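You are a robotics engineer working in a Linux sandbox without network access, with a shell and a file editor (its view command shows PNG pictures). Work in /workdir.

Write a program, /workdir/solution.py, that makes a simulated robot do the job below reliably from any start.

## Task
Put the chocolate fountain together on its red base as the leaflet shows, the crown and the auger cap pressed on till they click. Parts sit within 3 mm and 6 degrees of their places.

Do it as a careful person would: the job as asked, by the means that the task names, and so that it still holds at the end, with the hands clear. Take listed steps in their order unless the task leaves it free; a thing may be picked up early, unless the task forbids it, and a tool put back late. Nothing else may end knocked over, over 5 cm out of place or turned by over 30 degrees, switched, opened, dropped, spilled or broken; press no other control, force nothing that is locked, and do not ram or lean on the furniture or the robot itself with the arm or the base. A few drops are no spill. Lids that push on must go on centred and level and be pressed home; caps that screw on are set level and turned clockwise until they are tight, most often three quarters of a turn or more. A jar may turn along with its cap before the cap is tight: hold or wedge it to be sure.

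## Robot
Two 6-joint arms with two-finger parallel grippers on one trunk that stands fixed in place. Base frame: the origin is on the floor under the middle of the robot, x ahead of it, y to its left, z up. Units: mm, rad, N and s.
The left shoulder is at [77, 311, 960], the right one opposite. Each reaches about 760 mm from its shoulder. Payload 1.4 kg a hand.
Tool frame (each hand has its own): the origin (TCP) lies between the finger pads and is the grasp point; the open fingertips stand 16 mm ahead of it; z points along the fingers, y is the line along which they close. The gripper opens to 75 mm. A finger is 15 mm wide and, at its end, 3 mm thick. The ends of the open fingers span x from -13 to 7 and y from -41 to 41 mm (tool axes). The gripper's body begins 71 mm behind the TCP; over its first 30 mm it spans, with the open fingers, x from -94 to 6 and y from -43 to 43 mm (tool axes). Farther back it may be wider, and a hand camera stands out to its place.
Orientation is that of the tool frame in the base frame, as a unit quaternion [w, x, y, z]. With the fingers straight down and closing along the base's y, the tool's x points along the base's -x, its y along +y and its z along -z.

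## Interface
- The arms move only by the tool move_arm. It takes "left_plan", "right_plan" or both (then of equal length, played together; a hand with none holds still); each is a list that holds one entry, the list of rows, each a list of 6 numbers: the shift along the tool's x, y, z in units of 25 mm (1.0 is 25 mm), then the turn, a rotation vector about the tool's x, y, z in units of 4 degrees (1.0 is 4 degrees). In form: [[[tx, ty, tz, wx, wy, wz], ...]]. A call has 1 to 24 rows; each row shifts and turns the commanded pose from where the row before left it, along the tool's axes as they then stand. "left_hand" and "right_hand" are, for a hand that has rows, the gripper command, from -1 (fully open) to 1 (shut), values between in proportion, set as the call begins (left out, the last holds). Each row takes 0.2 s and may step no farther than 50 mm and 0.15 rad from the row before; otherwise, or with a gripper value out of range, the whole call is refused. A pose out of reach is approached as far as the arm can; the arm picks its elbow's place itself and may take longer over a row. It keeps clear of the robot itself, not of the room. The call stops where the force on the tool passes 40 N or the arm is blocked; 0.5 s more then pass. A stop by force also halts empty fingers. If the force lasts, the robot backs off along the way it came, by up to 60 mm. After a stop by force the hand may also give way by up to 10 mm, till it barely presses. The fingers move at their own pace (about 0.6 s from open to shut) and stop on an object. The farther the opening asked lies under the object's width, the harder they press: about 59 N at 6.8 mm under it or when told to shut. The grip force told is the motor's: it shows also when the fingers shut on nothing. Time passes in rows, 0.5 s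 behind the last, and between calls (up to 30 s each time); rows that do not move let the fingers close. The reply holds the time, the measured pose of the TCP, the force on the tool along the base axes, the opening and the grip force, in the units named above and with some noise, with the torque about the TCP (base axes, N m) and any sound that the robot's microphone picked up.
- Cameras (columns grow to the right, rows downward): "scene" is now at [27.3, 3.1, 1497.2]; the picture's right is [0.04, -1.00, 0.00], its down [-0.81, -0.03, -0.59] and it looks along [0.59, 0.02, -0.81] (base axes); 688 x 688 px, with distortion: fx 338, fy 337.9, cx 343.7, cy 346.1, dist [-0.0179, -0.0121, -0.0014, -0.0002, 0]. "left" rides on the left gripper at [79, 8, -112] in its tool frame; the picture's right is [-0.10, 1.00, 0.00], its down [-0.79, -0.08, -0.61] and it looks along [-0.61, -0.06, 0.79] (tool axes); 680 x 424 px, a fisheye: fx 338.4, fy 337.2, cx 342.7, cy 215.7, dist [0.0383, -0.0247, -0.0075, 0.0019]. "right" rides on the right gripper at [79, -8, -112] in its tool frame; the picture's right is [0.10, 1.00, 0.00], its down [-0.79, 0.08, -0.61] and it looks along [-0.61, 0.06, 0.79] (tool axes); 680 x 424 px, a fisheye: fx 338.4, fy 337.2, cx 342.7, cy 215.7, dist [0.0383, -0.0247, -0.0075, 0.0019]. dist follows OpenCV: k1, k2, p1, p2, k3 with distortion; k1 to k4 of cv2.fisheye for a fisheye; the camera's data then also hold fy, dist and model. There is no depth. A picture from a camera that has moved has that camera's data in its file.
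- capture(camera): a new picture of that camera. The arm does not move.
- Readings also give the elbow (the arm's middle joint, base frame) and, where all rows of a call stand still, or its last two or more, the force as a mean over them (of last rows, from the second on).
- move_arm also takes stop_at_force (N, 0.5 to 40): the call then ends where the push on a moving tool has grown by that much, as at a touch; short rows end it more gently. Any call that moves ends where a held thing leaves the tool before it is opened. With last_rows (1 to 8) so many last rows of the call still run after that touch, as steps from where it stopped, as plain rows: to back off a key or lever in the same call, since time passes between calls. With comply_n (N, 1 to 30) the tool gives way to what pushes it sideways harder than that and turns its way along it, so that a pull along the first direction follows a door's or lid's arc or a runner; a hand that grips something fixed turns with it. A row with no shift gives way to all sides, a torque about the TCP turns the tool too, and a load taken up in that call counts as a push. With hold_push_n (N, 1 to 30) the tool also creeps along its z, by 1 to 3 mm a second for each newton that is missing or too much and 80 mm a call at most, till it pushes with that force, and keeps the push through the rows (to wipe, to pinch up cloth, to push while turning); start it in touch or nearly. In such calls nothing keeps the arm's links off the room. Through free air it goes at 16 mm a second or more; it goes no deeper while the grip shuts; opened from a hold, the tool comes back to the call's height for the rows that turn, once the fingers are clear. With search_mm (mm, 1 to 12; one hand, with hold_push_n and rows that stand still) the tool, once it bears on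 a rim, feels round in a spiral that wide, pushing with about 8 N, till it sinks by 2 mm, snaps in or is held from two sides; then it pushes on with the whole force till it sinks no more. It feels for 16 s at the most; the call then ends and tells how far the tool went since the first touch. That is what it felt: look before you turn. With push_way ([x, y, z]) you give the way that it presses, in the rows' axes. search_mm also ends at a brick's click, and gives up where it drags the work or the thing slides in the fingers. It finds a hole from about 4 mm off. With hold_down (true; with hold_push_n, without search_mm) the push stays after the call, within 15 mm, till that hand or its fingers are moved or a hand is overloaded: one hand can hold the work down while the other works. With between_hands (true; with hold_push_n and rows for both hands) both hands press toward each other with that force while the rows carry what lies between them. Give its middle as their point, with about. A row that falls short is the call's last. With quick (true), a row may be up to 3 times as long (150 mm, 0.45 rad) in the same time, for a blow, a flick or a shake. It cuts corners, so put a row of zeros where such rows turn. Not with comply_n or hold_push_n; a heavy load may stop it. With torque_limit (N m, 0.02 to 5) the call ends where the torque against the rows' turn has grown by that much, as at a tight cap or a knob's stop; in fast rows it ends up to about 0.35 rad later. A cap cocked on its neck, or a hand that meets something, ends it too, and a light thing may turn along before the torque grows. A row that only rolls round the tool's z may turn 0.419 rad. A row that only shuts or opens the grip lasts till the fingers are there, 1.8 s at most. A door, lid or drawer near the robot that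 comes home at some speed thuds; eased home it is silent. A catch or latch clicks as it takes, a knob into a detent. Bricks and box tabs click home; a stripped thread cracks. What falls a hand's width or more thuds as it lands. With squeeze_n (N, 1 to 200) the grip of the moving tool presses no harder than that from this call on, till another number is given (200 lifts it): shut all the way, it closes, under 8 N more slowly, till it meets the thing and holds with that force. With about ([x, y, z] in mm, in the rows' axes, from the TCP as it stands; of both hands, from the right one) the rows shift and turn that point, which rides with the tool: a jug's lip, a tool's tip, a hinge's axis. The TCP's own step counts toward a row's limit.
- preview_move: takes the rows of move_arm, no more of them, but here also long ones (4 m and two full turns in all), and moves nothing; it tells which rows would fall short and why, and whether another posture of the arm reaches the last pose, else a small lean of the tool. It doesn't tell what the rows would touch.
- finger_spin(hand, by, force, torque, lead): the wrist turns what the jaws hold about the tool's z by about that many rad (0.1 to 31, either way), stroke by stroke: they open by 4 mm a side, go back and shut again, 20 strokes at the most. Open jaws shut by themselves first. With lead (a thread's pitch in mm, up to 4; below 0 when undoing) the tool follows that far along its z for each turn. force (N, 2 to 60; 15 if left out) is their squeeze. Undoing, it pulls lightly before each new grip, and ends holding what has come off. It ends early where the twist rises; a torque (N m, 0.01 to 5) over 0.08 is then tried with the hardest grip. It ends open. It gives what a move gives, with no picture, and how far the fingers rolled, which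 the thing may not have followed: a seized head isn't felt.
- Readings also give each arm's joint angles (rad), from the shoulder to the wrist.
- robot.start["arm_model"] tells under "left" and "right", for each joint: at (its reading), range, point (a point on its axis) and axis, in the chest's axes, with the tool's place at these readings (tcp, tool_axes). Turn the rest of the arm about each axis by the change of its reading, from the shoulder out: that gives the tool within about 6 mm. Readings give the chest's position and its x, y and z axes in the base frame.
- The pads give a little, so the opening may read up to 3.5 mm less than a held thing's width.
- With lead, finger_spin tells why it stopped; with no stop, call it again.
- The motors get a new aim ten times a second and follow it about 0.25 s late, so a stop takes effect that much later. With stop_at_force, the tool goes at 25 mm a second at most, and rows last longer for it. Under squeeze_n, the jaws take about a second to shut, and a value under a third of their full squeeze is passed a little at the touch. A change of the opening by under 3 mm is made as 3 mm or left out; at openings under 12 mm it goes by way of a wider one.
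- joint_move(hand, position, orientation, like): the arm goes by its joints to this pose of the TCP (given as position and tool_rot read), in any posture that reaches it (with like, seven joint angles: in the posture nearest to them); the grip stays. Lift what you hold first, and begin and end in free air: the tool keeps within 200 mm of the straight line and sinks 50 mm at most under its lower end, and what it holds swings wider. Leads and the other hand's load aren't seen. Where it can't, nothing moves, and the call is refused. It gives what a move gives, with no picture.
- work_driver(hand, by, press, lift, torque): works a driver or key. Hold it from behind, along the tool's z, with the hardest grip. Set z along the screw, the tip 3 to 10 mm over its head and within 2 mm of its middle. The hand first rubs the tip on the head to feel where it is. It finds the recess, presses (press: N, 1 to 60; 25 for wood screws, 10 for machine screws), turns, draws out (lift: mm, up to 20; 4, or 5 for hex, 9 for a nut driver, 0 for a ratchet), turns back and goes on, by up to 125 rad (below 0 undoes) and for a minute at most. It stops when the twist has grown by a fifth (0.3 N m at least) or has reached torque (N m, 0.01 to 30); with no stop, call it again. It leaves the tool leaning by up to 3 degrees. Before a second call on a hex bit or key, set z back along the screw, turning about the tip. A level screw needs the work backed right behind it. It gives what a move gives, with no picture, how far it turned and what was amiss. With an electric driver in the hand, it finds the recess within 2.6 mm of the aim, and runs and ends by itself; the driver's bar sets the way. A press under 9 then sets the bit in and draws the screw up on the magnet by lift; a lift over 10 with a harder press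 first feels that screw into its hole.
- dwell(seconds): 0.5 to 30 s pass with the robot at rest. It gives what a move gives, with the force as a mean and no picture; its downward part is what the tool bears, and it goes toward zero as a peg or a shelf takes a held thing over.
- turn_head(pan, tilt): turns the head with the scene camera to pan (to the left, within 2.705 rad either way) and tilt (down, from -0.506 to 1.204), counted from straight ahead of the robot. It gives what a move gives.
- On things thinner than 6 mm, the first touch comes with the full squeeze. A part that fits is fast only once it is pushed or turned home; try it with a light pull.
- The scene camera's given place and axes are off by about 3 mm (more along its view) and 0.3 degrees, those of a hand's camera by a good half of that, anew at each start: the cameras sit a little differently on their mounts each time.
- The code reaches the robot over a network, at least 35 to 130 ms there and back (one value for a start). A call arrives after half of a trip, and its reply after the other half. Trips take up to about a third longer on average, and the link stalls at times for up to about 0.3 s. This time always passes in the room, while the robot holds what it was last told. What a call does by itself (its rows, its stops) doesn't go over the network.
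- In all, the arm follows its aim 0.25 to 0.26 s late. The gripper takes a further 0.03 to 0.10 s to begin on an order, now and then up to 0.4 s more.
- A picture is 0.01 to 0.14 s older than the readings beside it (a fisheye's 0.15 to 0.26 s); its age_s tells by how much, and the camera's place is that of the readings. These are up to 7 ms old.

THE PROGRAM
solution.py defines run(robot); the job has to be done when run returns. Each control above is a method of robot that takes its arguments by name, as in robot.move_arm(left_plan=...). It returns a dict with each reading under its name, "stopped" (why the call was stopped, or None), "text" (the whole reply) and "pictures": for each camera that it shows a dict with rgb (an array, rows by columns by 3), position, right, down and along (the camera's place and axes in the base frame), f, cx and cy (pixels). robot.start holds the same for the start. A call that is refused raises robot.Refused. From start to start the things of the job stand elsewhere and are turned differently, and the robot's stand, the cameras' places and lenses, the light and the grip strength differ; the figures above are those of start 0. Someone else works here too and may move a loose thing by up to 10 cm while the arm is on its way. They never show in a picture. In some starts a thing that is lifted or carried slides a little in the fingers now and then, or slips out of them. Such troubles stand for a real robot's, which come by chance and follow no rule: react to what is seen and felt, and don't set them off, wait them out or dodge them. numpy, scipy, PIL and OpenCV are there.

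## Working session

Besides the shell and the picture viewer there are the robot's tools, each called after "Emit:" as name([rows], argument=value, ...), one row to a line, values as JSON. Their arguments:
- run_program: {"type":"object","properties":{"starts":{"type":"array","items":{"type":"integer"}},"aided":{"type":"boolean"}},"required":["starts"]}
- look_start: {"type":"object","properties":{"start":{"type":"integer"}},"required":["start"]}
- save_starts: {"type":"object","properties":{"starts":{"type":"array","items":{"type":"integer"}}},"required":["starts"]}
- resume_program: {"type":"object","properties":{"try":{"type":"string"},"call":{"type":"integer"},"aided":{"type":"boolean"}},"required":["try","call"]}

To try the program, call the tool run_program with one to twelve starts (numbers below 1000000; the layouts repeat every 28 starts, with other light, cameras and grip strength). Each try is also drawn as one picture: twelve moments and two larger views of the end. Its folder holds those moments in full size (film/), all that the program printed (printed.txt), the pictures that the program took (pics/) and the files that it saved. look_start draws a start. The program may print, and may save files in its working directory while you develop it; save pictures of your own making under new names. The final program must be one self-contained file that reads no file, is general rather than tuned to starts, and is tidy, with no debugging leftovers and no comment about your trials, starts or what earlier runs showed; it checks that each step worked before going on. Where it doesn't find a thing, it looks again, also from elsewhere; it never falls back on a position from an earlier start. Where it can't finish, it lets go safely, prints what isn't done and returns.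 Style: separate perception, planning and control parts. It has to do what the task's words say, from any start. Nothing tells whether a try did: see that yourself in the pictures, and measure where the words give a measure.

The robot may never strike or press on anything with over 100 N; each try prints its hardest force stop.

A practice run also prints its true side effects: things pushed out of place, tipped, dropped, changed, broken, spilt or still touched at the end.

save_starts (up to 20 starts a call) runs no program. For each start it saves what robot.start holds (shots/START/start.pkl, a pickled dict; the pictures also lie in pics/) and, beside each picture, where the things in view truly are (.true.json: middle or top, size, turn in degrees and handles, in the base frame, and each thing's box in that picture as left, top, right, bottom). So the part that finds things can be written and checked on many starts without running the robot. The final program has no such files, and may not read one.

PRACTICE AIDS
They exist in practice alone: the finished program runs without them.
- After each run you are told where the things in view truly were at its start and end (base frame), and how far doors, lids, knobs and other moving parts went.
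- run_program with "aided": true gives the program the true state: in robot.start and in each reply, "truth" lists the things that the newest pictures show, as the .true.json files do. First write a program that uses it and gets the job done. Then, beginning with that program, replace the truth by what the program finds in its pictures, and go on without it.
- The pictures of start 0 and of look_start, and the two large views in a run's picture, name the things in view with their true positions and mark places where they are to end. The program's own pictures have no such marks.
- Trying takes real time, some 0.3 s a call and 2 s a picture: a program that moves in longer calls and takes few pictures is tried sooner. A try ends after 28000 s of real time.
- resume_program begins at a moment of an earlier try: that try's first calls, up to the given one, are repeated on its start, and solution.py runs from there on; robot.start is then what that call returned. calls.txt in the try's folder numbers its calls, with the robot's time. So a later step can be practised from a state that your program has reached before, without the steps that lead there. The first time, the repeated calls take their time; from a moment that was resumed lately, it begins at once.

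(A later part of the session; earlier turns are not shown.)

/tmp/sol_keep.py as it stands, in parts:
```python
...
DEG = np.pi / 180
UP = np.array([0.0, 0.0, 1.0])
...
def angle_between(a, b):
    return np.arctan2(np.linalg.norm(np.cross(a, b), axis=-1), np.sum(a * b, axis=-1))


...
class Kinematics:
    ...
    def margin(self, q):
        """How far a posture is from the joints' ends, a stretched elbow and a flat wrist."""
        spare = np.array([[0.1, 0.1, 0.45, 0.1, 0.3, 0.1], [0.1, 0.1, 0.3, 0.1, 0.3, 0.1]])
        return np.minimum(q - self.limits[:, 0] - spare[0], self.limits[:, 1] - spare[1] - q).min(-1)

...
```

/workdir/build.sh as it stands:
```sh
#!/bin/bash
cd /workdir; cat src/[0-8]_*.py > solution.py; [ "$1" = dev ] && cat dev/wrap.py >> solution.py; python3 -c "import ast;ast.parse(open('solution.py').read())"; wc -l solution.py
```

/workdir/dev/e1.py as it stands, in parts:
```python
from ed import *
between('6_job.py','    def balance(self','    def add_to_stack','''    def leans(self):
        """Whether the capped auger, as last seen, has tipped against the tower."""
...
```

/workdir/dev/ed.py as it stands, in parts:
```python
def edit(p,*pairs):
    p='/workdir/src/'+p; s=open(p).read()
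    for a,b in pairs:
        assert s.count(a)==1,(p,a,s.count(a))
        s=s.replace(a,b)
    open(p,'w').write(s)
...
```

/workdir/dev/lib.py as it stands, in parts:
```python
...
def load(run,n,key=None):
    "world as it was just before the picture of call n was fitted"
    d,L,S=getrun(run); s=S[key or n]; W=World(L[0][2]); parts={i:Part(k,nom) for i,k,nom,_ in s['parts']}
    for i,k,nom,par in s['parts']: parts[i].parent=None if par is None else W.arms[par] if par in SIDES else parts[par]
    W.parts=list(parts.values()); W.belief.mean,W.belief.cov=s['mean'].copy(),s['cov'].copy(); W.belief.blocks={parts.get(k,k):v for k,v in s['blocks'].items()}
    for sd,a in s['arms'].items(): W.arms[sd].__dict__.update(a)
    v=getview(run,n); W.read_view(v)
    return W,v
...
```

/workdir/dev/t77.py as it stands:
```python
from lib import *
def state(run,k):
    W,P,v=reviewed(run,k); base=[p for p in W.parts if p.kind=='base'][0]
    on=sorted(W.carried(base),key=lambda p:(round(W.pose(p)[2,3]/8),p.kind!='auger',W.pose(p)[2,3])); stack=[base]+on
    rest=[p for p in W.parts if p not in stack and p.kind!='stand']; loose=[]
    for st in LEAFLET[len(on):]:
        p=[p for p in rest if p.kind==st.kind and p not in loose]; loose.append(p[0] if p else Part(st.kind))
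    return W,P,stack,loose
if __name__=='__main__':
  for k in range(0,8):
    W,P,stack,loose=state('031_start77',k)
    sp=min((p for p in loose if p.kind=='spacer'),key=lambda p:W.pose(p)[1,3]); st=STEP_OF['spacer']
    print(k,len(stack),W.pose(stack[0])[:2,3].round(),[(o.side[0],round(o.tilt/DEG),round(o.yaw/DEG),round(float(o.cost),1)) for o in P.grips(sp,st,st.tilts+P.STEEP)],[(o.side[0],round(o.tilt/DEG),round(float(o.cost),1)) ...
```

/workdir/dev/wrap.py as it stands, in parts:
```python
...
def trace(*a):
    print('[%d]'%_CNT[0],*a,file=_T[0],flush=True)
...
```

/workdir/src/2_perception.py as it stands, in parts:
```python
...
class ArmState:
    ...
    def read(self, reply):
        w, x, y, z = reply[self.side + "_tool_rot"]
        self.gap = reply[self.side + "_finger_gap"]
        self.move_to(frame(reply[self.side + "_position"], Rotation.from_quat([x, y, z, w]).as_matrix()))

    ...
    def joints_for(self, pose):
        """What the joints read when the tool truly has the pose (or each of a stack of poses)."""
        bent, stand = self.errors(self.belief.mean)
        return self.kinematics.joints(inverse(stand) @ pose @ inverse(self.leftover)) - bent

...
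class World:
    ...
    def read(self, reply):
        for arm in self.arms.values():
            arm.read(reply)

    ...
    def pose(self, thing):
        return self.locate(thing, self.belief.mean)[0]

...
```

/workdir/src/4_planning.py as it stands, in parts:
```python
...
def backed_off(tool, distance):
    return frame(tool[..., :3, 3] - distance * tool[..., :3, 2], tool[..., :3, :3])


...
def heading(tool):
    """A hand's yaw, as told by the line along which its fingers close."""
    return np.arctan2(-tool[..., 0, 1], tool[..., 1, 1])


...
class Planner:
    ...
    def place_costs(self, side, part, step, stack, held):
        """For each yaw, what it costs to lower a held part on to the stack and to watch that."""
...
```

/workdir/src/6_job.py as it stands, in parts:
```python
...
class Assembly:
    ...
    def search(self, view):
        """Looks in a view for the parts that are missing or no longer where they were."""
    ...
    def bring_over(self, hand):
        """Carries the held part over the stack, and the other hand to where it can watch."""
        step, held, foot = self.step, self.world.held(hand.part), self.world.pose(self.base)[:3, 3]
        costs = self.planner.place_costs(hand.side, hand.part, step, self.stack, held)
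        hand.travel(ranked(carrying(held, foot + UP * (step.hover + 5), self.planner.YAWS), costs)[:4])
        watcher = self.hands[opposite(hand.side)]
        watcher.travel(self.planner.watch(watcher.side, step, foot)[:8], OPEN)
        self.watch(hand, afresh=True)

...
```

```bash
cd /workdir/dev; export OMP_NUM_THREADS=1 OPENBLAS_NUM_THREADS=1; cat > t90.py <<'E'
from lib import *
W,v=load('033_start90',738)
a=W.arms['right']; T=W.pose(a)
print(a.q, heading(T)/DEG, angle_between(T[:3,2],-UP)/DEG, a.kinematics.limits.T)
for d in (0,15,30,45,60):
    q=a.joints_for(backed_off(T,d)); print(d,q,a.kinematics.margin(q))
W,v=load('033_start90',684)
a=W.arms['right']; T=W.pose(a)
print(a.q, heading(T)/DEG, angle_between(T[:3,2],-UP)/DEG)
for d in (0,15,30,45,60):
    q=a.joints_for(backed_off(T,d)); print(d,q,a.kinematics.margin(q))
E
python t90.py
```

```text
[ 0.27  0.98  0.53  1.14  0.88 -0.77] 73.74585354309946 48.25597838119471 [[-2.58 -1.54  0.03 -1.54  0.03 -2.06]
 [ 3.02  2.06  3.05  1.54  3.11  2.06]]
0 [ 0.27  0.98  0.52  1.14  0.88 -0.77] 0.03982190034465766
15 [ 0.25  0.96  0.51  1.19  0.87 -0.79] 0.02415598408800751
30 [ 0.23  0.96  0.48  1.24  0.86 -0.81] -0.007335308571202015
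45 [ 0.21  0.96  0.42  1.31  0.85 -0.84] -0.06250641936257084
60 [ 0.19  1.    0.3   1.41  0.84 -0.86] -0.18931211685424265
[ 0.29  0.82  0.83  0.9   0.97 -0.62] 65.95348707593273 47.442959668836174
0 [ 0.29  0.82  0.83  0.9   0.98 -0.62] 0.34341357148681656
15 [ 0.27  0.79  0.84  0.93  0.97 -0.63] 0.3549535889724181
30 [ 0.25  0.77  0.84  0.96  0.96 -0.65] 0.360085725436813
45 [ 0.23  0.74  0.84  1.    0.95 -0.67] 0.35892991114918843
60 [ 0.21  0.72  0.84  1.04  0.94 -0.69] 0.35143014728146366
```

```bash
cd /workdir/runs; python3 - <<'E'
import glob,re,os
for d in sorted(glob.glob('0*')):
    f=d+'/trace.txt'
    if not os.path.exists(f) or int(d[:3])<12: continue
    L=open(f).read().split('\n'); last='';stage=''
    for i,l in enumerate(L):
        if 'PICK' in l: last=l.split('PICK')[1][:28]; stage='lift'; n0=l.split(']')[0][1:]
        if 'MOUNT' in l: stage='carry'
        if 'threaded' in l: stage='thread'
        if 'left the tool' in l and '!!' in l:
            nxt=[x for x in L[i+1:i+60] if re.search('FOUND|PICK|TROUBLE in (?!send)',x)][:1]
            print(d,l.split(']')[0][1:],stage,last,'|',(nxt or [''])[0][:70])
E
```

```text
013_start48 279 lift  large tier 249,231,730 righ | [283] PICK large tier 253,232,730 right tilt 54 yaw 84 cost 1.5 
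014_start48 554 lift  crown 303,-160,731 left til | [564] TROUBLE in inspect : the crown does not show between the fingers
018_start46 604 lift  crown 275,-70,730 left tilt | [610] PICK crown 274,-68,730 right tilt 45 yaw 96 cost 1.1 
018_start47 385 carry  medium tier 500,-113,730 ri | [390] FOUND med 490,-125,730
020_start30 386 lift  medium tier 523,-71,730 rig | [391] FOUND med 517,-69,730
020_start34 529 lift  small tier 466,-338,730 rig | [534] FOUND sml 463,-345,730
020_start34 561 carry  small tier 463,-345,730 rig | [566] FOUND sml 481,-201,730
020_start46 296 carry  large tier 321,311,730 righ | [302] PICK large tier 321,308,730 left tilt 54 yaw 60 cost 1.4 
020_start46 605 carry  small tier 284,-173,730 lef | [639] TROUBLE in review : cannot find: small tier
026_start61 391 carry  medium tier 532,-86,730 rig | [396] FOUND cap 444,-39,730 med 467,-98,730
032_start75 381 lift  medium tier 492,-106,730 ri | [386] FOUND med 488,-109,730
033_start86 264 carry  large tier 351,285,730 righ | [270] FOUND lar 399,235,730
033_start86 425 lift  medium tier 522,-71,730 rig | [430] PICK medium tier 520,-70,730 left tilt 45 yaw 6 cost 1.2 
033_start86 582 lift  small tier 344,-183,730 lef | [588] FOUND sml 338,-185,730
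033_start90 496 carry  small tier 473,-340,730 rig | [501] FOUND sml 482,-320,730
033_start94 528 lift  small tier 379,-264,730 lef | [534] PICK small tier 378,-260,730 right tilt 50 yaw 66 cost 0.8 
```

```bash
cd /workdir/dev; cat t_sim.py; sed -n 60,100p lib.py; cat ed.py
```

```text
"planner-only run of the whole job with one thing moved; prints dead ends"
from t77 import *
from multiprocessing import Pool
def free_spot(W,P,part,rng,stack):
    home=W.pose(part); foot=W.pose(stack[0])[:3,3]; W.put(part,frame([0,2000,730]),ON_TABLE)
    for _ in range(300):
        a=rng.uniform(0,7); spot=home[:3,3]+rng.uniform(30,100)*np.array([np.cos(a),np.sin(a),0])
        if min(W.room(spot),P.clutter.free_round(spot),np.linalg.norm((spot-foot)[:2])-80 if len(stack)>1 else 999)>part.shape.radius+8: return spot
    return home[:3,3]
def sim(a):
    run,seed,what=a; rng=np.random.default_rng(seed); W,P,stack,loose=state(run,0); base=stack[0]; log=[]; attempt=0; moved=False; worst=0
    if what=='base': W.put(base,frame(free_spot(W,P,base,rng,stack)),ON_TABLE); moved=True
    when=rng.choice([0,2,3,4,5,6,7,8,9])
    while loose and attempt<9:
        t=next(P.next_transfers(loose,stack,attempt<4),None)
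        if t is None: break
        if not moved and len(stack)-1>=when and t.part.kind!='auger':
            W.put(t.part,frame(free_spot(W,P,t.part,rng,stack)),ON_TABLE); moved=True; attempt+=1; log.append('moved '+t.part.kind); continue
        worst=max(worst,t.cost)
        if t.stopover is not None: W.put(t.part,frame(t.stopover),ON_TABLE); attempt+=1; log.append('R'+t.part.kind[:3]); continue
        W.put(t.part,raised(W.pose(base),LEAFLET[len(stack)-1].seat),ON_TABLE,base); stack.append(t.part); loose[loose.index(t.part)]=loose[0]; del loose[0]; attempt=0
    foot=W.pose(base)[:3,3]
    return a,len(loose),log,round(worst,1),foot[:2].round(),[(p.kind,(W.pose(p)[:2,3]-foot[:2]).round()) for p in loose[:1]]
if __name__=='__main__':
    runs=sorted(os.path.basename(d) for d in glob.glob('/workdir/runs/026*')+glob.glob('/workdir/runs/031*')+glob.glob('/workdir/runs/018*') if '026_start56' not in d)
    runs=list({int(r[-2:])%28:r for r in runs}.values()); n=0; bad=0; print(len(runs))
    with Pool(2,maxtasksperchild=4) as p:
        for r in p.imap_unordered(sim,[(run,s*100+i,sys.argv[1]) for s in range(int(sys.argv[2]),int(sys.argv[3])) for i,run in enumerate(runs)]):
            n+=1; bad+=r[1]>0
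            if r[1] or len(r[2])>4: print(*r,flush=True)
    print('dead ends',bad,'of',n)
    if v.fisheye: u=np.array(im.shape[1::-1])-u
    return cv2.getRectSubPix(im,size,tuple(map(float,u)))
def reviewed(run,k=0):
    "world, planner and scene view after the k-th review"
    d,L,S=getrun(run); key=sorted(n for n in S if isinstance(n,tuple))[k]
    n=max(n for n in S if isinstance(n,int) and n<=key[1] and S[n]['camera']=='scene')
    if 'after%d'%key[1] in S:
        W,v=load(run,n,'after%d'%key[1]); P=Planner(W); C=Survey(W,v).clutter()
        C.taken=np.unpackbits(S['after%d'%key[1]]['taken'])[:C.taken.size].reshape(C.taken.shape)>0
        P.clutter=Survey(W,v).clutter(C); return W,P,v
    W,v=load(run,n)
    if k==0:
        W=load(run,max(n for n in S if isinstance(n,int) and n<=key[1]))[0]
    W.observe(v); P=Planner(W); P.clutter=Survey(W,v).clutter(); return W,P,v
def clutter_image(W,C):
    h=cv2.applyColorMap(np.clip(C.heights*1.6,0,255).astype(np.uint8),cv2.COLORMAP_TURBO); h[(C.bare>0)]=(60,110,60)
    h=cv2.resize(h,None,fx=3,fy=3,interpolation=cv2.INTER_NEAREST)
    for p in W.parts:
        q=W.pose(p)[:3,3]; cv2.circle(h,(int((q[1]+620)/2+1),int((q[0]-130)/2+1)),int(p.shape.radius/2),(255,255,255) if p.kind!='cap' else (255,0,255),1)
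    return h[::-1,::-1]
def edit(p,*pairs):
    p='/workdir/src/'+p; s=open(p).read()
    for a,b in pairs:
        assert s.count(a)==1,(p,a,s.count(a))
        s=s.replace(a,b)
    open(p,'w').write(s)
def between(p,a,b,new):
    p='/workdir/src/'+p; s=open(p).read(); i=s.index(a); j=s.index(b,i) if b else len(s)
    open(p,'w').write(s[:i]+new+s[j:])
```

```bash
cd /workdir/dev; export OMP_NUM_THREADS=1 OPENBLAS_NUM_THREADS=1; cp -r ../src /workdir/dev/src_033; python - <<'E'
from ed import *
edit('6_job.py',("""        costs = self.planner.place_costs(hand.side, hand.part, step, self.stack, held)
""","""        costs = self.planner.place_costs(hand.side, hand.part, step, self.stack, held)
        costs += np.minimum(ndimage.maximum_filter1d(costs, 3), costs + 3)     # leave room to turn either way
"""))
s=open('t_sim.py').read()
s=s.replace("glob.glob('/workdir/runs/018*') if '026_start56' not in d)","glob.glob('/workdir/runs/032*')+glob.glob('/workdir/runs/033*') if '026_start56' not in d)")
open('t_sim.py','w').write(s)
E
python -c "
from scipy import ndimage; import numpy as np
c=np.array([np.inf,np.inf,2,1,.5,.4,np.inf,np.inf]); print(c+np.minimum(ndimage.maximum_filter1d(c,3),c+3))"
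(timeout 3400 python t_sim.py part 0 8 > /tmp/sim_part.txt 2>&1 &) ; cd /workdir; ./build.sh
```

```text
[inf inf 7.  3.  1.5 3.8 inf inf]
2069 solution.py
```

Emit:
run_program(starts=[98,99,100,101,102,103,104,105,106,107,108,109])

```text
start 98: the program ran to its end; ended at 883 s after 673 calls; force stops 0; side effects: none; picture: runs/034_start98/film.png
truly, at the start (base frame, mm): fountain base middle [520.0, 91.0, 772.0], turned 94.0 degrees; fountain basin middle [547.0, 266.0, 745.0], turned -90.0 degrees; fountain auger middle [583.0, -141.0, 819.0], turned -80.0 degrees; fountain tower middle [457.0, -204.0, 797.0], turned 170.0 degrees; large tier middle [357.0, 285.0, 743.0], turned -160.0 degrees; tier spacer middle [299.0, 146.0, 738.0], turned -117.0 degrees; medium tier middle [467.0, -76.0, 743.0], turned -3.0 degrees; tier spacer middle [327.0, 65.0, 738.0], turned -146.0 degrees; small tier middle [345.0, -121.0, 743.0], turned 161.0 degrees; fountain crown middle [367.0, -14.0, 742.0], turned 82.0 degrees; auger cap middle [582.0, -54.0, 742.0], turned -120.0 degrees; green tea towel middle [427.0, -408.0, 747.0], its own corners [[406.0, -319.0, 731.0], [365.0, -375.0, 731.0], [500.0, -486.0, 731.0], [525.0, -361.0, 732.0]], 27% lying open; pump spring middle [350.0, 433.0, 768.0], turned -90.0 degrees; pump plunger middle [460.0, 413.0, 774.0], turned -90.0 degrees; pump barrel middle [550.0, 413.0, 794.0], turned -90.0 degrees; small parts board middle [350.0, 463.0, 742.0], turned -90.0 degrees
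truly, at the end (base frame, mm): fountain base middle [520.0, 91.0, 772.0], turned 94.0 degrees; fountain basin middle [520.0, 91.0, 803.0], turned -138.0 degrees; fountain auger middle [520.0, 91.0, 881.0], turned -24.0 degrees; fountain tower middle [520.0, 92.0, 869.0], turned -176.0 degrees; large tier middle [521.0, 92.0, 849.0], turned -142.0 degrees; medium tier middle [521.0, 92.0, 880.0], turned 4.0 degrees; small tier middle [520.0, 91.0, 912.0], turned 179.0 degrees; fountain crown middle [520.0, 92.0, 938.0], turned 76.0 degrees; auger cap middle [520.0, 91.0, 961.0], turned 168.0 degrees; pump spring middle [350.0, 433.0, 768.0], turned -90.0 degrees; valve ball middle [350.0, 493.0, 749.0], turned -90.0 degrees; small parts board middle [350.0, 463.0, 742.0], turned -90.0 degrees; green tea towel middle [427.0, -408.0, 747.0], its own corners [[406.0, -319.0, 731.0], [365.0, -375.0, 731.0], [500.0, -486.0, 731.0], [525.0, -361.0, 732.0]], 27% lying open; pump plunger middle [460.0, 413.0, 774.0], turned -90.0 degrees; pump barrel middle [550.0, 413.0, 794.0], turned -90.0 degrees; sauce crock middle [460.0, 623.0, 782.0], turned -90.0 degrees
All parts are mounted.

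start 99: the program ran to its end; ended at 898 s after 695 calls; force stops 0; side effects: none; picture: runs/034_start99/film.png
truly, at the start (base frame, mm): fountain base middle [539.0, -15.0, 772.0], turned -80.0 degrees; fountain basin middle [508.0, 172.0, 745.0], turned -89.0 degrees; fountain auger middle [554.0, -270.0, 819.0], turned -83.0 degrees; fountain tower middle [685.0, -280.0, 797.0], turned 94.0 degrees; large tier middle [336.0, 177.0, 743.0], turned -67.0 degrees; tier spacer middle [345.0, 28.0, 738.0], turned 139.0 degrees; medium tier middle [489.0, -171.0, 743.0], turned -78.0 degrees; tier spacer middle [347.0, -80.0, 738.0], turned -175.0 degrees; small tier middle [446.0, -300.0, 743.0], turned -22.0 degrees; fountain crown middle [323.0, -177.0, 742.0], turned -157.0 degrees; auger cap middle [366.0, -245.0, 742.0], turned -45.0 degrees; peg stand middle [554.0, -270.0, 741.0], turned -83.0 degrees; green tea towel middle [427.0, -508.0, 747.0], its own corners [[406.0, -419.0, 731.0], [365.0, -475.0, 731.0], [500.0, -587.0, 731.0], [525.0, -461.0, 732.0]], 27% lying open; pump spring middle [350.0, 333.0, 768.0], turned -90.0 degrees; pump plunger middle [460.0, 313.0, 774.0], turned -90.0 degrees; small parts board middle [350.0, 363.0, 742.0], turned -90.0 degrees
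truly, at the end (base frame, mm): fountain base middle [539.0, -15.0, 772.0], turned -80.0 degrees; fountain basin middle [540.0, -15.0, 803.0], turned -89.0 degrees; large tier middle [540.0, -15.0, 849.0], turned -86.0 degrees; medium tier middle [540.0, -15.0, 880.0], turned -95.0 degrees; small tier middle [541.0, -15.0, 911.0], turned 97.0 degrees; fountain crown middle [541.0, -15.0, 938.0], turned -163.0 degrees; auger cap middle [540.0, -15.0, 961.0], turned -38.0 degrees; valve ball middle [350.0, 393.0, 749.0], turned -90.0 degrees; pump spring middle [350.0, 333.0, 768.0], turned -90.0 degrees; sauce crock middle [460.0, 523.0, 782.0], turned -90.0 degrees; small parts board middle [350.0, 363.0, 742.0], turned -90.0 degrees; green tea towel middle [427.0, -508.0, 747.0], its own corners [[406.0, -419.0, 731.0], [365.0, -475.0, 731.0], [500.0, -587.0, 731.0], [525.0, -461.0, 732.0]], 27% lying open; pump plunger middle [460.0, 313.0, 774.0], turned -90.0 degrees; spout head middle [488.0, 397.0, 747.0], turned -90.0 degrees; pump barrel middle [550.0, 312.0, 794.0], turned -90.0 degrees; peg stand middle [552.0, -272.0, 741.0], turned -82.0 degrees
All parts are mounted.

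start 100: the program ran to its end; ended at 895 s after 643 calls; force stops 0; side effects: none; picture: runs/034_start100/film.png
truly, at the start (base frame, mm): fountain base middle [555.0, 85.0, 772.0], turned 109.0 degrees; fountain basin middle [580.0, 268.0, 745.0], turned -90.0 degrees; fountain auger middle [650.0, -175.0, 819.0], turned -102.0 degrees; fountain tower middle [455.0, -171.0, 797.0], turned -76.0 degrees; large tier middle [420.0, 334.0, 743.0], turned -179.0 degrees; tier spacer middle [400.0, 108.0, 738.0], turned 172.0 degrees; medium tier middle [521.0, -74.0, 743.0], turned -97.0 degrees; tier spacer middle [374.0, 187.0, 738.0], turned -147.0 degrees; small tier middle [368.0, -151.0, 743.0], turned 30.0 degrees; fountain crown middle [373.0, -39.0, 742.0], turned 103.0 degrees; auger cap middle [620.0, -87.0, 742.0], turned -176.0 degrees; pump spring middle [400.0, 433.0, 768.0], turned -90.0 degrees; valve ball middle [400.0, 493.0, 749.0], turned -90.0 degrees; small parts board middle [400.0, 463.0, 742.0], turned -90.0 degrees; pump plunger middle [510.0, 413.0, 774.0], turned -90.0 degrees; sauce crock middle [510.0, 623.0, 782.0], turned -90.0 degrees
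truly, at the end (base frame, mm): fountain base middle [555.0, 85.0, 772.0], turned 109.0 degrees; fountain basin middle [555.0, 85.0, 803.0], turned -144.0 degrees; fountain auger middle [555.0, 86.0, 881.0], turned -67.0 degrees; fountain tower middle [556.0, 85.0, 869.0], turned -64.0 degrees; large tier middle [556.0, 85.0, 849.0], turned 97.0 degrees; medium tier middle [556.0, 85.0, 880.0], turned -96.0 degrees; small tier middle [555.0, 85.0, 912.0], turned 47.0 degrees; fountain crown middle [556.0, 85.0, 938.0], turned 91.0 degrees; auger cap middle [555.0, 86.0, 961.0], turned 135.0 degrees; pump spring middle [400.0, 433.0, 768.0], turned -90.0 degrees; valve ball middle [400.0, 493.0, 749.0], turned -90.0 degrees; small parts board middle [400.0, 463.0, 742.0], turned -90.0 degrees; green tea towel middle [477.0, -408.0, 747.0], its own corners [[456.0, -319.0, 731.0], [415.0, -375.0, 731.0], [550.0, -486.0, 731.0], [575.0, -361.0, 732.0]], 27% lying open; pump plunger middle [510.0, 413.0, 774.0], turned -90.0 degrees; sauce crock middle [510.0, 623.0, 782.0], turned -90.0 degrees; pump barrel middle [600.0, 413.0, 794.0], turned -90.0 degrees
All parts are mounted.

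start 101: the program ran to its end; ended at 1219 s after 898 calls; force stops 0; side effects: none; picture: runs/034_start101/film.png
truly, at the start (base frame, mm): fountain base middle [427.0, 44.0, 772.0], turned 99.0 degrees; fountain basin middle [386.0, 244.0, 745.0], turned -88.0 degrees; fountain auger middle [466.0, -145.0, 819.0], turned -93.0 degrees; fountain tower middle [383.0, -95.0, 797.0], turned -61.0 degrees; large tier middle [220.0, 282.0, 743.0], turned 179.0 degrees; tier spacer middle [261.0, 4.0, 738.0], turned -50.0 degrees; medium tier middle [360.0, -240.0, 743.0], turned -5.0 degrees; tier spacer middle [274.0, 111.0, 738.0], turned -28.0 degrees; small tier middle [204.0, -210.0, 743.0], turned 121.0 degrees; fountain crown middle [295.0, -101.0, 742.0], turned -107.0 degrees; auger cap middle [209.0, 102.0, 742.0], turned 61.0 degrees; peg stand middle [466.0, -145.0, 741.0], turned -93.0 degrees; pump plunger middle [360.0, 363.0, 774.0], turned -90.0 degrees; pump spring middle [250.0, 383.0, 768.0], turned -90.0 degrees; pump barrel middle [450.0, 362.0, 794.0], turned -90.0 degrees; green tea towel middle [327.0, -458.0, 747.0], its own corners [[306.0, -369.0, 731.0], [265.0, -425.0, 731.0], [400.0, -537.0, 731.0], [425.0, -411.0, 732.0]], 27% lying open
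truly, at the end (base frame, mm): fountain base middle [428.0, 44.0, 772.0], turned 99.0 degrees; fountain basin middle [428.0, 44.0, 803.0], turned -76.0 degrees; fountain auger middle [427.0, 44.0, 881.0], turned -64.0 degrees; fountain tower middle [428.0, 44.0, 869.0], turned -85.0 degrees; large tier middle [427.0, 44.0, 849.0], turned 95.0 degrees; medium tier middle [428.0, 44.0, 880.0], turned -13.0 degrees; small tier middle [428.0, 44.0, 912.0], turned 45.0 degrees; fountain crown middle [428.0, 44.0, 938.0], turned -88.0 degrees; auger cap middle [427.0, 44.0, 961.0], turned -167.0 degrees; pump spring middle [250.0, 383.0, 768.0], turned -90.0 degrees; green tea towel middle [327.0, -458.0, 747.0], its own corners [[306.0, -369.0, 731.0], [265.0, -425.0, 731.0], [400.0, -537.0, 731.0], [425.0, -411.0, 732.0]], 27% lying open; pump plunger middle [360.0, 363.0, 774.0], turned -90.0 degrees; valve ball middle [250.0, 443.0, 749.0], turned -90.0 degrees; pump barrel middle [450.0, 362.0, 794.0], turned -90.0 degrees; sauce crock middle [360.0, 573.0, 782.0], turned -90.0 degrees; spout head middle [388.0, 447.0, 747.0], turned -90.0 degrees
Trouble: the left arm stopped short: stopped in row 5 (left hand): the held thing left the tool; the commanded pose is now the measured one
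Trouble: the right arm stopped short: stopped in row 8 (right hand): the held thing left the tool; the commanded pose is now the measured one
Trouble: the left arm stopped short: stopped in row 4 (left hand): the held thing left the tool; the commanded pose is now the measured one
Trouble: the right arm stopped short: stopped in row 4 (right hand): the held thing left the tool; the commanded pose is now the measured one
All parts are mounted.

start 102: the program ran to its end; ended at 944 s after 714 calls; force stops 0; side effects: none; picture: runs/034_start102/film.png
truly, at the start (base frame, mm): fountain base middle [440.0, 64.0, 772.0], turned -90.0 degrees; fountain basin middle [490.0, 244.0, 745.0], turned -91.0 degrees; fountain auger middle [521.0, -66.0, 819.0], turned -62.0 degrees; fountain tower middle [462.0, -184.0, 797.0], turned 72.0 degrees; large tier middle [322.0, 305.0, 743.0], turned -165.0 degrees; tier spacer middle [294.0, 111.0, 738.0], turned 59.0 degrees; medium tier middle [415.0, -89.0, 743.0], turned -98.0 degrees; tier spacer middle [292.0, 4.0, 738.0], turned -89.0 degrees; small tier middle [282.0, -177.0, 743.0], turned 143.0 degrees; fountain crown middle [274.0, -74.0, 742.0], turned -66.0 degrees; auger cap middle [549.0, 31.0, 742.0], turned -55.0 degrees; peg stand middle [521.0, -66.0, 741.0], turned -62.0 degrees; pump spring middle [300.0, 433.0, 768.0], turned -90.0 degrees; pump plunger middle [410.0, 413.0, 774.0], turned -90.0 degrees; pump barrel middle [500.0, 412.0, 794.0], turned -90.0 degrees; green tea towel middle [377.0, -408.0, 747.0], its own corners [[356.0, -319.0, 731.0], [315.0, -375.0, 731.0], [450.0, -487.0, 731.0], [475.0, -361.0, 732.0]], 27% lying open
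truly, at the end (base frame, mm): fountain base middle [440.0, 64.0, 772.0], turned -90.0 degrees; fountain basin middle [441.0, 64.0, 803.0], turned -140.0 degrees; fountain auger middle [440.0, 64.0, 881.0], turned -61.0 degrees; fountain tower middle [441.0, 65.0, 869.0], turned 86.0 degrees; large tier middle [440.0, 64.0, 849.0], turned -172.0 degrees; medium tier middle [440.0, 65.0, 880.0], turned -98.0 degrees; small tier middle [441.0, 64.0, 911.0], turned 172.0 degrees; fountain crown middle [441.0, 65.0, 938.0], turned -28.0 degrees; auger cap middle [440.0, 64.0, 961.0], turned -19.0 degrees; pump spring middle [300.0, 433.0, 768.0], turned -90.0 degrees; valve ball middle [300.0, 493.0, 749.0], turned -90.0 degrees; pump plunger middle [410.0, 413.0, 774.0], turned -90.0 degrees; green tea towel middle [377.0, -408.0, 747.0], its own corners [[356.0, -319.0, 731.0], [315.0, -375.0, 731.0], [450.0, -487.0, 731.0], [475.0, -361.0, 732.0]], 27% lying open; small parts board middle [300.0, 463.0, 742.0], turned -90.0 degrees; pump barrel middle [500.0, 412.0, 794.0], turned -90.0 degrees; spout head middle [438.0, 497.0, 747.0], turned -90.0 degrees
All parts are mounted.

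start 103: the program ran to its end; ended at 911 s after 688 calls; force stops 0; side effects: none; picture: runs/034_start103/film.png
truly, at the start (base frame, mm): fountain base middle [494.0, 42.0, 772.0], turned -94.0 degrees; fountain basin middle [521.0, 224.0, 745.0], turned -89.0 degrees; fountain auger middle [573.0, -235.0, 819.0], turned -93.0 degrees; fountain tower middle [326.0, -203.0, 797.0], turned 94.0 degrees; large tier middle [342.0, 213.0, 743.0], turned 174.0 degrees; tier spacer middle [304.0, 15.0, 738.0], turned -132.0 degrees; medium tier middle [501.0, -110.0, 743.0], turned -91.0 degrees; tier spacer middle [312.0, 105.0, 738.0], turned -175.0 degrees; small tier middle [426.0, -232.0, 743.0], turned -7.0 degrees; fountain crown middle [394.0, -78.0, 742.0], turned -177.0 degrees; auger cap middle [598.0, -51.0, 742.0], turned 175.0 degrees; peg stand middle [573.0, -235.0, 741.0], turned -93.0 degrees; pump spring middle [350.0, 383.0, 768.0], turned -90.0 degrees; green tea towel middle [427.0, -458.0, 747.0], its own corners [[406.0, -369.0, 731.0], [365.0, -425.0, 731.0], [500.0, -536.0, 731.0], [525.0, -411.0, 732.0]], 27% lying open; pump plunger middle [460.0, 363.0, 774.0], turned -90.0 degrees; small parts board middle [350.0, 413.0, 742.0], turned -90.0 degrees
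truly, at the end (base frame, mm): fountain base middle [494.0, 42.0, 772.0], turned -94.0 degrees; fountain basin middle [495.0, 42.0, 803.0], turned -129.0 degrees; fountain auger middle [494.0, 42.0, 881.0], turned -51.0 degrees; fountain tower middle [495.0, 43.0, 869.0], turned 115.0 degrees; large tier middle [495.0, 43.0, 849.0], turned -178.0 degrees; medium tier middle [494.0, 43.0, 880.0], turned -61.0 degrees; small tier middle [494.0, 43.0, 912.0], turned -1.0 degrees; fountain crown middle [495.0, 43.0, 938.0], turned 148.0 degrees; auger cap middle [494.0, 42.0, 961.0], turned -143.0 degrees; pump spring middle [350.0, 383.0, 768.0], turned -90.0 degrees; valve ball middle [350.0, 443.0, 749.0], turned -90.0 degrees; small parts board middle [350.0, 413.0, 742.0], turned -90.0 degrees; green tea towel middle [427.0, -458.0, 747.0], its own corners [[406.0, -369.0, 731.0], [365.0, -425.0, 731.0], [500.0, -536.0, 731.0], [525.0, -411.0, 732.0]], 27% lying open; pump plunger middle [460.0, 363.0, 774.0], turned -90.0 degrees; sauce crock middle [460.0, 573.0, 782.0], turned -90.0 degrees; spout head middle [488.0, 448.0, 747.0], turned -90.0 degrees
All parts are mounted.

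start 104: the program ran to its end; ended at 1110 s after 765 calls; force stops 0; side effects: none; picture: runs/034_start104/film.png
truly, at the start (base frame, mm): fountain base middle [413.0, 45.0, 772.0], turned -94.0 degrees; fountain basin middle [430.0, 227.0, 745.0], turned -93.0 degrees; fountain auger middle [451.0, -227.0, 819.0], turned -110.0 degrees; fountain tower middle [358.0, -240.0, 797.0], turned 36.0 degrees; large tier middle [244.0, 234.0, 743.0], turned -122.0 degrees; tier spacer middle [273.0, -72.0, 738.0], turned -68.0 degrees; medium tier middle [388.0, -105.0, 743.0], turned -83.0 degrees; tier spacer middle [220.0, 5.0, 738.0], turned -114.0 degrees; small tier middle [266.0, -230.0, 743.0], turned -84.0 degrees; fountain crown middle [188.0, -112.0, 742.0], turned 3.0 degrees; auger cap middle [482.0, -91.0, 742.0], turned 59.0 degrees; peg stand middle [451.0, -227.0, 741.0], turned -110.0 degrees; pump plunger middle [360.0, 363.0, 774.0], turned -90.0 degrees; pump barrel middle [450.0, 363.0, 794.0], turned -90.0 degrees; pump spring middle [250.0, 383.0, 768.0], turned -90.0 degrees; leaflet middle [634.0, -59.0, 863.0], turned -91.0 degrees
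truly, at the end (base frame, mm): fountain base middle [413.0, 45.0, 772.0], turned -94.0 degrees; fountain basin middle [414.0, 44.0, 803.0], turned -87.0 degrees; fountain auger middle [414.0, 45.0, 881.0], turned -104.0 degrees; fountain tower middle [414.0, 44.0, 869.0], turned 48.0 degrees; large tier middle [413.0, 44.0, 849.0], turned -159.0 degrees; medium tier middle [413.0, 44.0, 880.0], turned -102.0 degrees; small tier middle [414.0, 45.0, 912.0], turned -42.0 degrees; fountain crown middle [414.0, 44.0, 938.0], turned 15.0 degrees; auger cap middle [414.0, 45.0, 961.0], turned 106.0 degrees; pump spring middle [250.0, 383.0, 768.0], turned -90.0 degrees; green tea towel middle [327.0, -458.0, 747.0], its own corners [[306.0, -369.0, 731.0], [265.0, -425.0, 731.0], [400.0, -537.0, 731.0], [425.0, -411.0, 732.0]], 27% lying open; pump plunger middle [360.0, 363.0, 774.0], turned -90.0 degrees; valve ball middle [250.0, 443.0, 749.0], turned -90.0 degrees; pump barrel middle [450.0, 363.0, 794.0], turned -90.0 degrees; sauce crock middle [360.0, 573.0, 782.0], turned -90.0 degrees; spout head middle [388.0, 448.0, 747.0], turned -90.0 degrees
Trouble: the left arm stopped short: stopped in row 5 (left hand): the held thing left the tool; the commanded pose is now the measured one
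Trouble: the right arm stopped short: stopped in row 4 (right hand): the held thing left the tool; the commanded pose is now the measured one
All parts are mounted.

start 105: the program ran to its end; ended at 1047 s after 758 calls; force stops 0; side effects: none; picture: runs/034_start105/film.png
truly, at the start (base frame, mm): fountain base middle [398.0, 39.0, 772.0], turned -86.0 degrees; fountain basin middle [430.0, 229.0, 745.0], turned -92.0 degrees; fountain auger middle [527.0, -222.0, 819.0], turned -94.0 degrees; fountain tower middle [416.0, -241.0, 797.0], turned 100.0 degrees; large tier middle [236.0, 188.0, 743.0], turned -174.0 degrees; tier spacer middle [227.0, 300.0, 738.0], turned 140.0 degrees; medium tier middle [382.0, -143.0, 743.0], turned -162.0 degrees; tier spacer middle [260.0, -49.0, 738.0], turned 107.0 degrees; small tier middle [254.0, -254.0, 743.0], turned 15.0 degrees; fountain crown middle [275.0, 44.0, 742.0], turned 79.0 degrees; auger cap middle [230.0, -184.0, 742.0], turned 9.0 degrees; green tea towel middle [327.0, -458.0, 747.0], its own corners [[306.0, -369.0, 731.0], [265.0, -425.0, 731.0], [400.0, -537.0, 731.0], [425.0, -411.0, 732.0]], 27% lying open; peg stand middle [527.0, -222.0, 741.0], turned -94.0 degrees; orange napkin middle [550.0, -431.0, 748.0], its own corners [[585.0, -424.0, 731.0], [628.0, -464.0, 738.0], [615.0, -472.0, 734.0], [469.0, -329.0, 731.0]], 23% lying open; pump spring middle [250.0, 383.0, 768.0], turned -90.0 degrees; pump plunger middle [360.0, 363.0, 774.0], turned -90.0 degrees
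truly, at the end (base frame, mm): fountain base middle [398.0, 39.0, 772.0], turned -86.0 degrees; fountain basin middle [398.0, 40.0, 803.0], turned -87.0 degrees; fountain auger middle [398.0, 40.0, 881.0], turned -77.0 degrees; fountain tower middle [399.0, 40.0, 869.0], turned 115.0 degrees; large tier middle [398.0, 39.0, 849.0], turned 150.0 degrees; medium tier middle [399.0, 40.0, 880.0], turned 180.0 degrees; small tier middle [398.0, 40.0, 912.0], turned 57.0 degrees; fountain crown middle [399.0, 40.0, 938.0], turned -18.0 degrees; auger cap middle [398.0, 40.0, 961.0], turned 41.0 degrees; pump spring middle [250.0, 383.0, 768.0], turned -90.0 degrees; green tea towel middle [327.0, -458.0, 747.0], its own corners [[306.0, -369.0, 731.0], [265.0, -425.0, 731.0], [400.0, -537.0, 731.0], [425.0, -411.0, 732.0]], 27% lying open; pump plunger middle [360.0, 363.0, 774.0], turned -90.0 degrees; pump barrel middle [450.0, 362.0, 794.0], turned -90.0 degrees; valve ball middle [250.0, 443.0, 749.0], turned -90.0 degrees; sauce crock middle [360.0, 573.0, 782.0], turned -90.0 degrees; spout head middle [388.0, 447.0, 747.0], turned -90.0 degrees
All parts are mounted.

start 106: the program ran to its end; ended at 939 s after 742 calls; force stops 0; side effects: none; picture: runs/034_start106/film.png
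truly, at the start (base frame, mm): fountain base middle [417.0, 43.0, 772.0], turned -84.0 degrees; fountain basin middle [462.0, 239.0, 745.0], turned -92.0 degrees; fountain auger middle [544.0, -215.0, 819.0], turned -85.0 degrees; fountain tower middle [532.0, -122.0, 797.0], turned 52.0 degrees; large tier middle [276.0, 240.0, 743.0], turned 98.0 degrees; tier spacer middle [277.0, 85.0, 738.0], turned -176.0 degrees; medium tier middle [423.0, -122.0, 743.0], turned 114.0 degrees; tier spacer middle [238.0, -52.0, 738.0], turned -138.0 degrees; small tier middle [400.0, -280.0, 743.0], turned 12.0 degrees; fountain crown middle [281.0, -171.0, 742.0], turned -40.0 degrees; auger cap middle [558.0, 73.0, 742.0], turned 74.0 degrees; pump spring middle [300.0, 383.0, 768.0], turned -90.0 degrees; valve ball middle [300.0, 443.0, 749.0], turned -90.0 degrees; small parts board middle [300.0, 413.0, 742.0], turned -90.0 degrees; pump plunger middle [410.0, 363.0, 774.0], turned -90.0 degrees; sauce crock middle [410.0, 573.0, 782.0], turned -90.0 degrees
truly, at the end (base frame, mm): fountain base middle [418.0, 43.0, 772.0], turned -84.0 degrees; fountain basin middle [418.0, 42.0, 803.0], turned -162.0 degrees; fountain auger middle [418.0, 43.0, 881.0], turned -31.0 degrees; fountain tower middle [418.0, 43.0, 869.0], turned 83.0 degrees; large tier middle [417.0, 43.0, 849.0], turned 81.0 degrees; medium tier middle [418.0, 43.0, 880.0], turned 114.0 degrees; small tier middle [418.0, 43.0, 912.0], turned 43.0 degrees; fountain crown middle [418.0, 43.0, 938.0], turned -8.0 degrees; auger cap middle [418.0, 43.0, 961.0], turned 84.0 degrees; pump spring middle [300.0, 383.0, 768.0], turned -90.0 degrees; valve ball middle [300.0, 443.0, 749.0], turned -90.0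 degrees; green tea towel middle [377.0, -458.0, 747.0], its own corners [[356.0, -369.0, 731.0], [315.0, -425.0, 731.0], [450.0, -537.0, 731.0], [475.0, -411.0, 732.0]], 27% lying open; small parts board middle [300.0, 413.0, 742.0], turned -90.0 degrees; pump plunger middle [410.0, 363.0, 774.0], turned -90.0 degrees; sauce crock middle [410.0, 573.0, 782.0], turned -90.0 degrees; pump barrel middle [500.0, 362.0, 794.0], turned -90.0 degrees
All parts are mounted.

start 107: the program ran to its end; ended at 1016 s after 811 calls; force stops 0; side effects: none; picture: runs/034_start107/film.png
truly, at the start (base frame, mm): fountain base middle [458.0, 77.0, 772.0], turned -80.0 degrees; fountain basin middle [480.0, 267.0, 745.0], turned -90.0 degrees; fountain auger middle [524.0, -92.0, 819.0], turned -85.0 degrees; fountain tower middle [279.0, -131.0, 797.0], turned -133.0 degrees; large tier middle [301.0, 278.0, 743.0], turned -63.0 degrees; tier spacer middle [334.0, 38.0, 738.0], turned 72.0 degrees; medium tier middle [433.0, -122.0, 743.0], turned 89.0 degrees; tier spacer middle [287.0, 104.0, 738.0], turned -180.0 degrees; small tier middle [297.0, -221.0, 743.0], turned 109.0 degrees; fountain crown middle [283.0, -44.0, 742.0], turned -79.0 degrees; auger cap middle [575.0, -191.0, 742.0], turned 177.0 degrees; peg stand middle [524.0, -92.0, 741.0], turned -85.0 degrees; green tea towel middle [377.0, -408.0, 747.0], its own corners [[356.0, -319.0, 731.0], [315.0, -375.0, 731.0], [450.0, -487.0, 731.0], [475.0, -361.0, 732.0]], 27% lying open; pump spring middle [300.0, 433.0, 768.0], turned -90.0 degrees; orange napkin middle [600.0, -381.0, 748.0], its own corners [[635.0, -374.0, 731.0], [678.0, -414.0, 738.0], [665.0, -422.0, 734.0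], [519.0, -279.0, 731.0]], 23% lying open
truly, at the end (base frame, mm): fountain base middle [459.0, 77.0, 772.0], turned -80.0 degrees; fountain basin middle [459.0, 78.0, 803.0], turned -149.0 degrees; fountain auger middle [458.0, 77.0, 881.0], turned -70.0 degrees; fountain tower middle [459.0, 78.0, 869.0], turned -95.0 degrees; large tier middle [458.0, 78.0, 849.0], turned -69.0 degrees; medium tier middle [459.0, 78.0, 880.0], turned 149.0 degrees; small tier middle [459.0, 78.0, 912.0], turned 132.0 degrees; fountain crown middle [459.0, 78.0, 938.0], turned -43.0 degrees; auger cap middle [458.0, 77.0, 961.0], turned -91.0 degrees; pump spring middle [300.0, 433.0, 768.0], turned -90.0 degrees; valve ball middle [300.0, 493.0, 749.0], turned -90.0 degrees; pump plunger middle [410.0, 413.0, 774.0], turned -90.0 degrees; green tea towel middle [377.0, -408.0, 747.0], its own corners [[356.0, -319.0, 731.0], [315.0, -375.0, 731.0], [450.0, -487.0, 731.0], [475.0, -361.0, 732.0]], 27% lying open; small parts board middle [300.0, 463.0, 742.0], turned -90.0 degrees; pump barrel middle [500.0, 412.0, 794.0], turned -90.0 degrees; spout head middle [438.0, 497.0, 747.0], turned -90.0 degrees
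All parts are mounted.

start 108: the program ran to its end; ended at 926 s after 709 calls; force stops 0; side effects: none; picture: runs/034_start108/film.png
truly, at the start (base frame, mm): fountain base middle [440.0, -17.0, 772.0], turned -90.0 degrees; fountain basin middle [452.0, 179.0, 745.0], turned -89.0 degrees; fountain auger middle [553.0, -216.0, 819.0], turned -96.0 degrees; fountain tower middle [445.0, -314.0, 797.0], turned -15.0 degrees; large tier middle [276.0, 156.0, 743.0], turned -111.0 degrees; tier spacer middle [327.0, 39.0, 738.0], turned -164.0 degrees; medium tier middle [444.0, -163.0, 743.0], turned -175.0 degrees; tier spacer middle [282.0, -59.0, 738.0], turned -101.0 degrees; small tier middle [357.0, -276.0, 743.0], turned -178.0 degrees; fountain crown middle [293.0, -142.0, 742.0], turned -96.0 degrees; auger cap middle [489.0, -247.0, 742.0], turned 153.0 degrees; green tea towel middle [377.0, -508.0, 747.0], its own corners [[356.0, -419.0, 731.0], [315.0, -475.0, 731.0], [450.0, -587.0, 731.0], [475.0, -461.0, 732.0]], 27% lying open; peg stand middle [553.0, -216.0, 741.0], turned -96.0 degrees; pump spring middle [300.0, 333.0, 768.0], turned -90.0 degrees; pump plunger middle [410.0, 313.0, 774.0], turned -90.0 degrees; orange napkin middle [600.0, -481.0, 748.0], its own corners [[635.0, -474.0, 731.0], [678.0, -514.0, 738.0], [665.0, -522.0, 734.0], [519.0, -379.0, 731.0]], 23% lying open
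truly, at the end (base frame, mm): fountain base middle [440.0, -18.0, 772.0], turned -90.0 degrees; fountain basin middle [441.0, -17.0, 803.0], turned -78.0 degrees; fountain auger middle [440.0, -18.0, 881.0], turned -55.0 degrees; large tier middle [441.0, -18.0, 849.0], turned -136.0 degrees; medium tier middle [441.0, -18.0, 880.0], turned -151.0 degrees; small tier middle [441.0, -18.0, 912.0], turned 170.0 degrees; fountain crown middle [441.0, -18.0, 938.0], turned -90.0 degrees; auger cap middle [441.0, -17.0, 961.0], turned -148.0 degrees; valve ball middle [300.0, 393.0, 749.0], turned -90.0 degrees; sauce crock middle [410.0, 523.0, 782.0], turned -90.0 degrees; pump spring middle [300.0, 333.0, 768.0], turned -90.0 degrees; green tea towel middle [377.0, -508.0, 747.0], its own corners [[356.0, -419.0, 731.0], [315.0, -475.0, 731.0], [450.0, -587.0, 731.0], [475.0, -461.0, 732.0]], 27% lying open; small parts board middle [300.0, 363.0, 742.0], turned -90.0 degrees; pump plunger middle [410.0, 313.0, 774.0], turned -90.0 degrees; spout head middle [438.0, 397.0, 747.0], turned -90.0 degrees; pump barrel middle [500.0, 312.0, 794.0], turned -90.0 degrees
All parts are mounted.

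start 109: the program ran to its end; ended at 952 s after 724 calls; force stops 0; side effects: none; picture: runs/034_start109/film.png
truly, at the start (base frame, mm): fountain base middle [494.0, -18.0, 772.0], turned -109.0 degrees; fountain basin middle [567.0, 182.0, 745.0], turned -80.0 degrees; fountain auger middle [558.0, -280.0, 819.0], turned -69.0 degrees; fountain tower middle [643.0, -82.0, 797.0], turned -176.0 degrees; large tier middle [390.0, 159.0, 743.0], turned -98.0 degrees; tier spacer middle [319.0, 34.0, 738.0], turned -132.0 degrees; medium tier middle [476.0, -171.0, 743.0], turned -91.0 degrees; tier spacer middle [343.0, -52.0, 738.0], turned 29.0 degrees; small tier middle [348.0, -274.0, 743.0], turned 157.0 degrees; fountain crown middle [368.0, -178.0, 742.0], turned -67.0 degrees; auger cap middle [468.0, -283.0, 742.0], turned -144.0 degrees; pump spring middle [400.0, 333.0, 768.0], turned -90.0 degrees; valve ball middle [400.0, 393.0, 749.0], turned -90.0 degrees; small parts board middle [400.0, 363.0, 742.0], turned -90.0 degrees; pump plunger middle [510.0, 313.0, 774.0], turned -90.0 degrees; sauce crock middle [510.0, 523.0, 782.0], turned -90.0 degrees
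truly, at the end (base frame, mm): fountain base middle [577.0, 18.0, 772.0], turned -109.0 degrees; fountain basin middle [577.0, 18.0, 803.0], turned -122.0 degrees; fountain auger middle [577.0, 18.0, 881.0], turned -12.0 degrees; fountain tower middle [578.0, 17.0, 869.0], turned 149.0 degrees; large tier middle [578.0, 17.0, 849.0], turned -87.0 degrees; medium tier middle [577.0, 17.0, 880.0], turned -86.0 degrees; small tier middle [578.0, 18.0, 912.0], turned -180.0 degrees; fountain crown middle [578.0, 17.0, 938.0], turned -67.0 degrees; auger cap middle [577.0, 18.0, 961.0], turned -39.0 degrees; valve ball middle [400.0, 393.0, 749.0], turned -90.0 degrees; pump spring middle [400.0, 333.0, 768.0], turned -90.0 degrees; small parts board middle [400.0, 363.0, 742.0], turned -90.0 degrees; green tea towel middle [477.0, -508.0, 747.0], its own corners [[456.0, -419.0, 731.0], [415.0, -475.0, 731.0], [550.0, -587.0, 731.0], [575.0, -461.0, 732.0]], 27% lying open; sauce crock middle [510.0, 523.0, 782.0], turned -90.0 degrees; pump plunger middle [510.0, 313.0, 774.0], turned -90.0 degrees; spout head middle [538.0, 397.0, 747.0], turned -90.0 degrees
Trouble: the tower is not where it was
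All parts are mounted.
```

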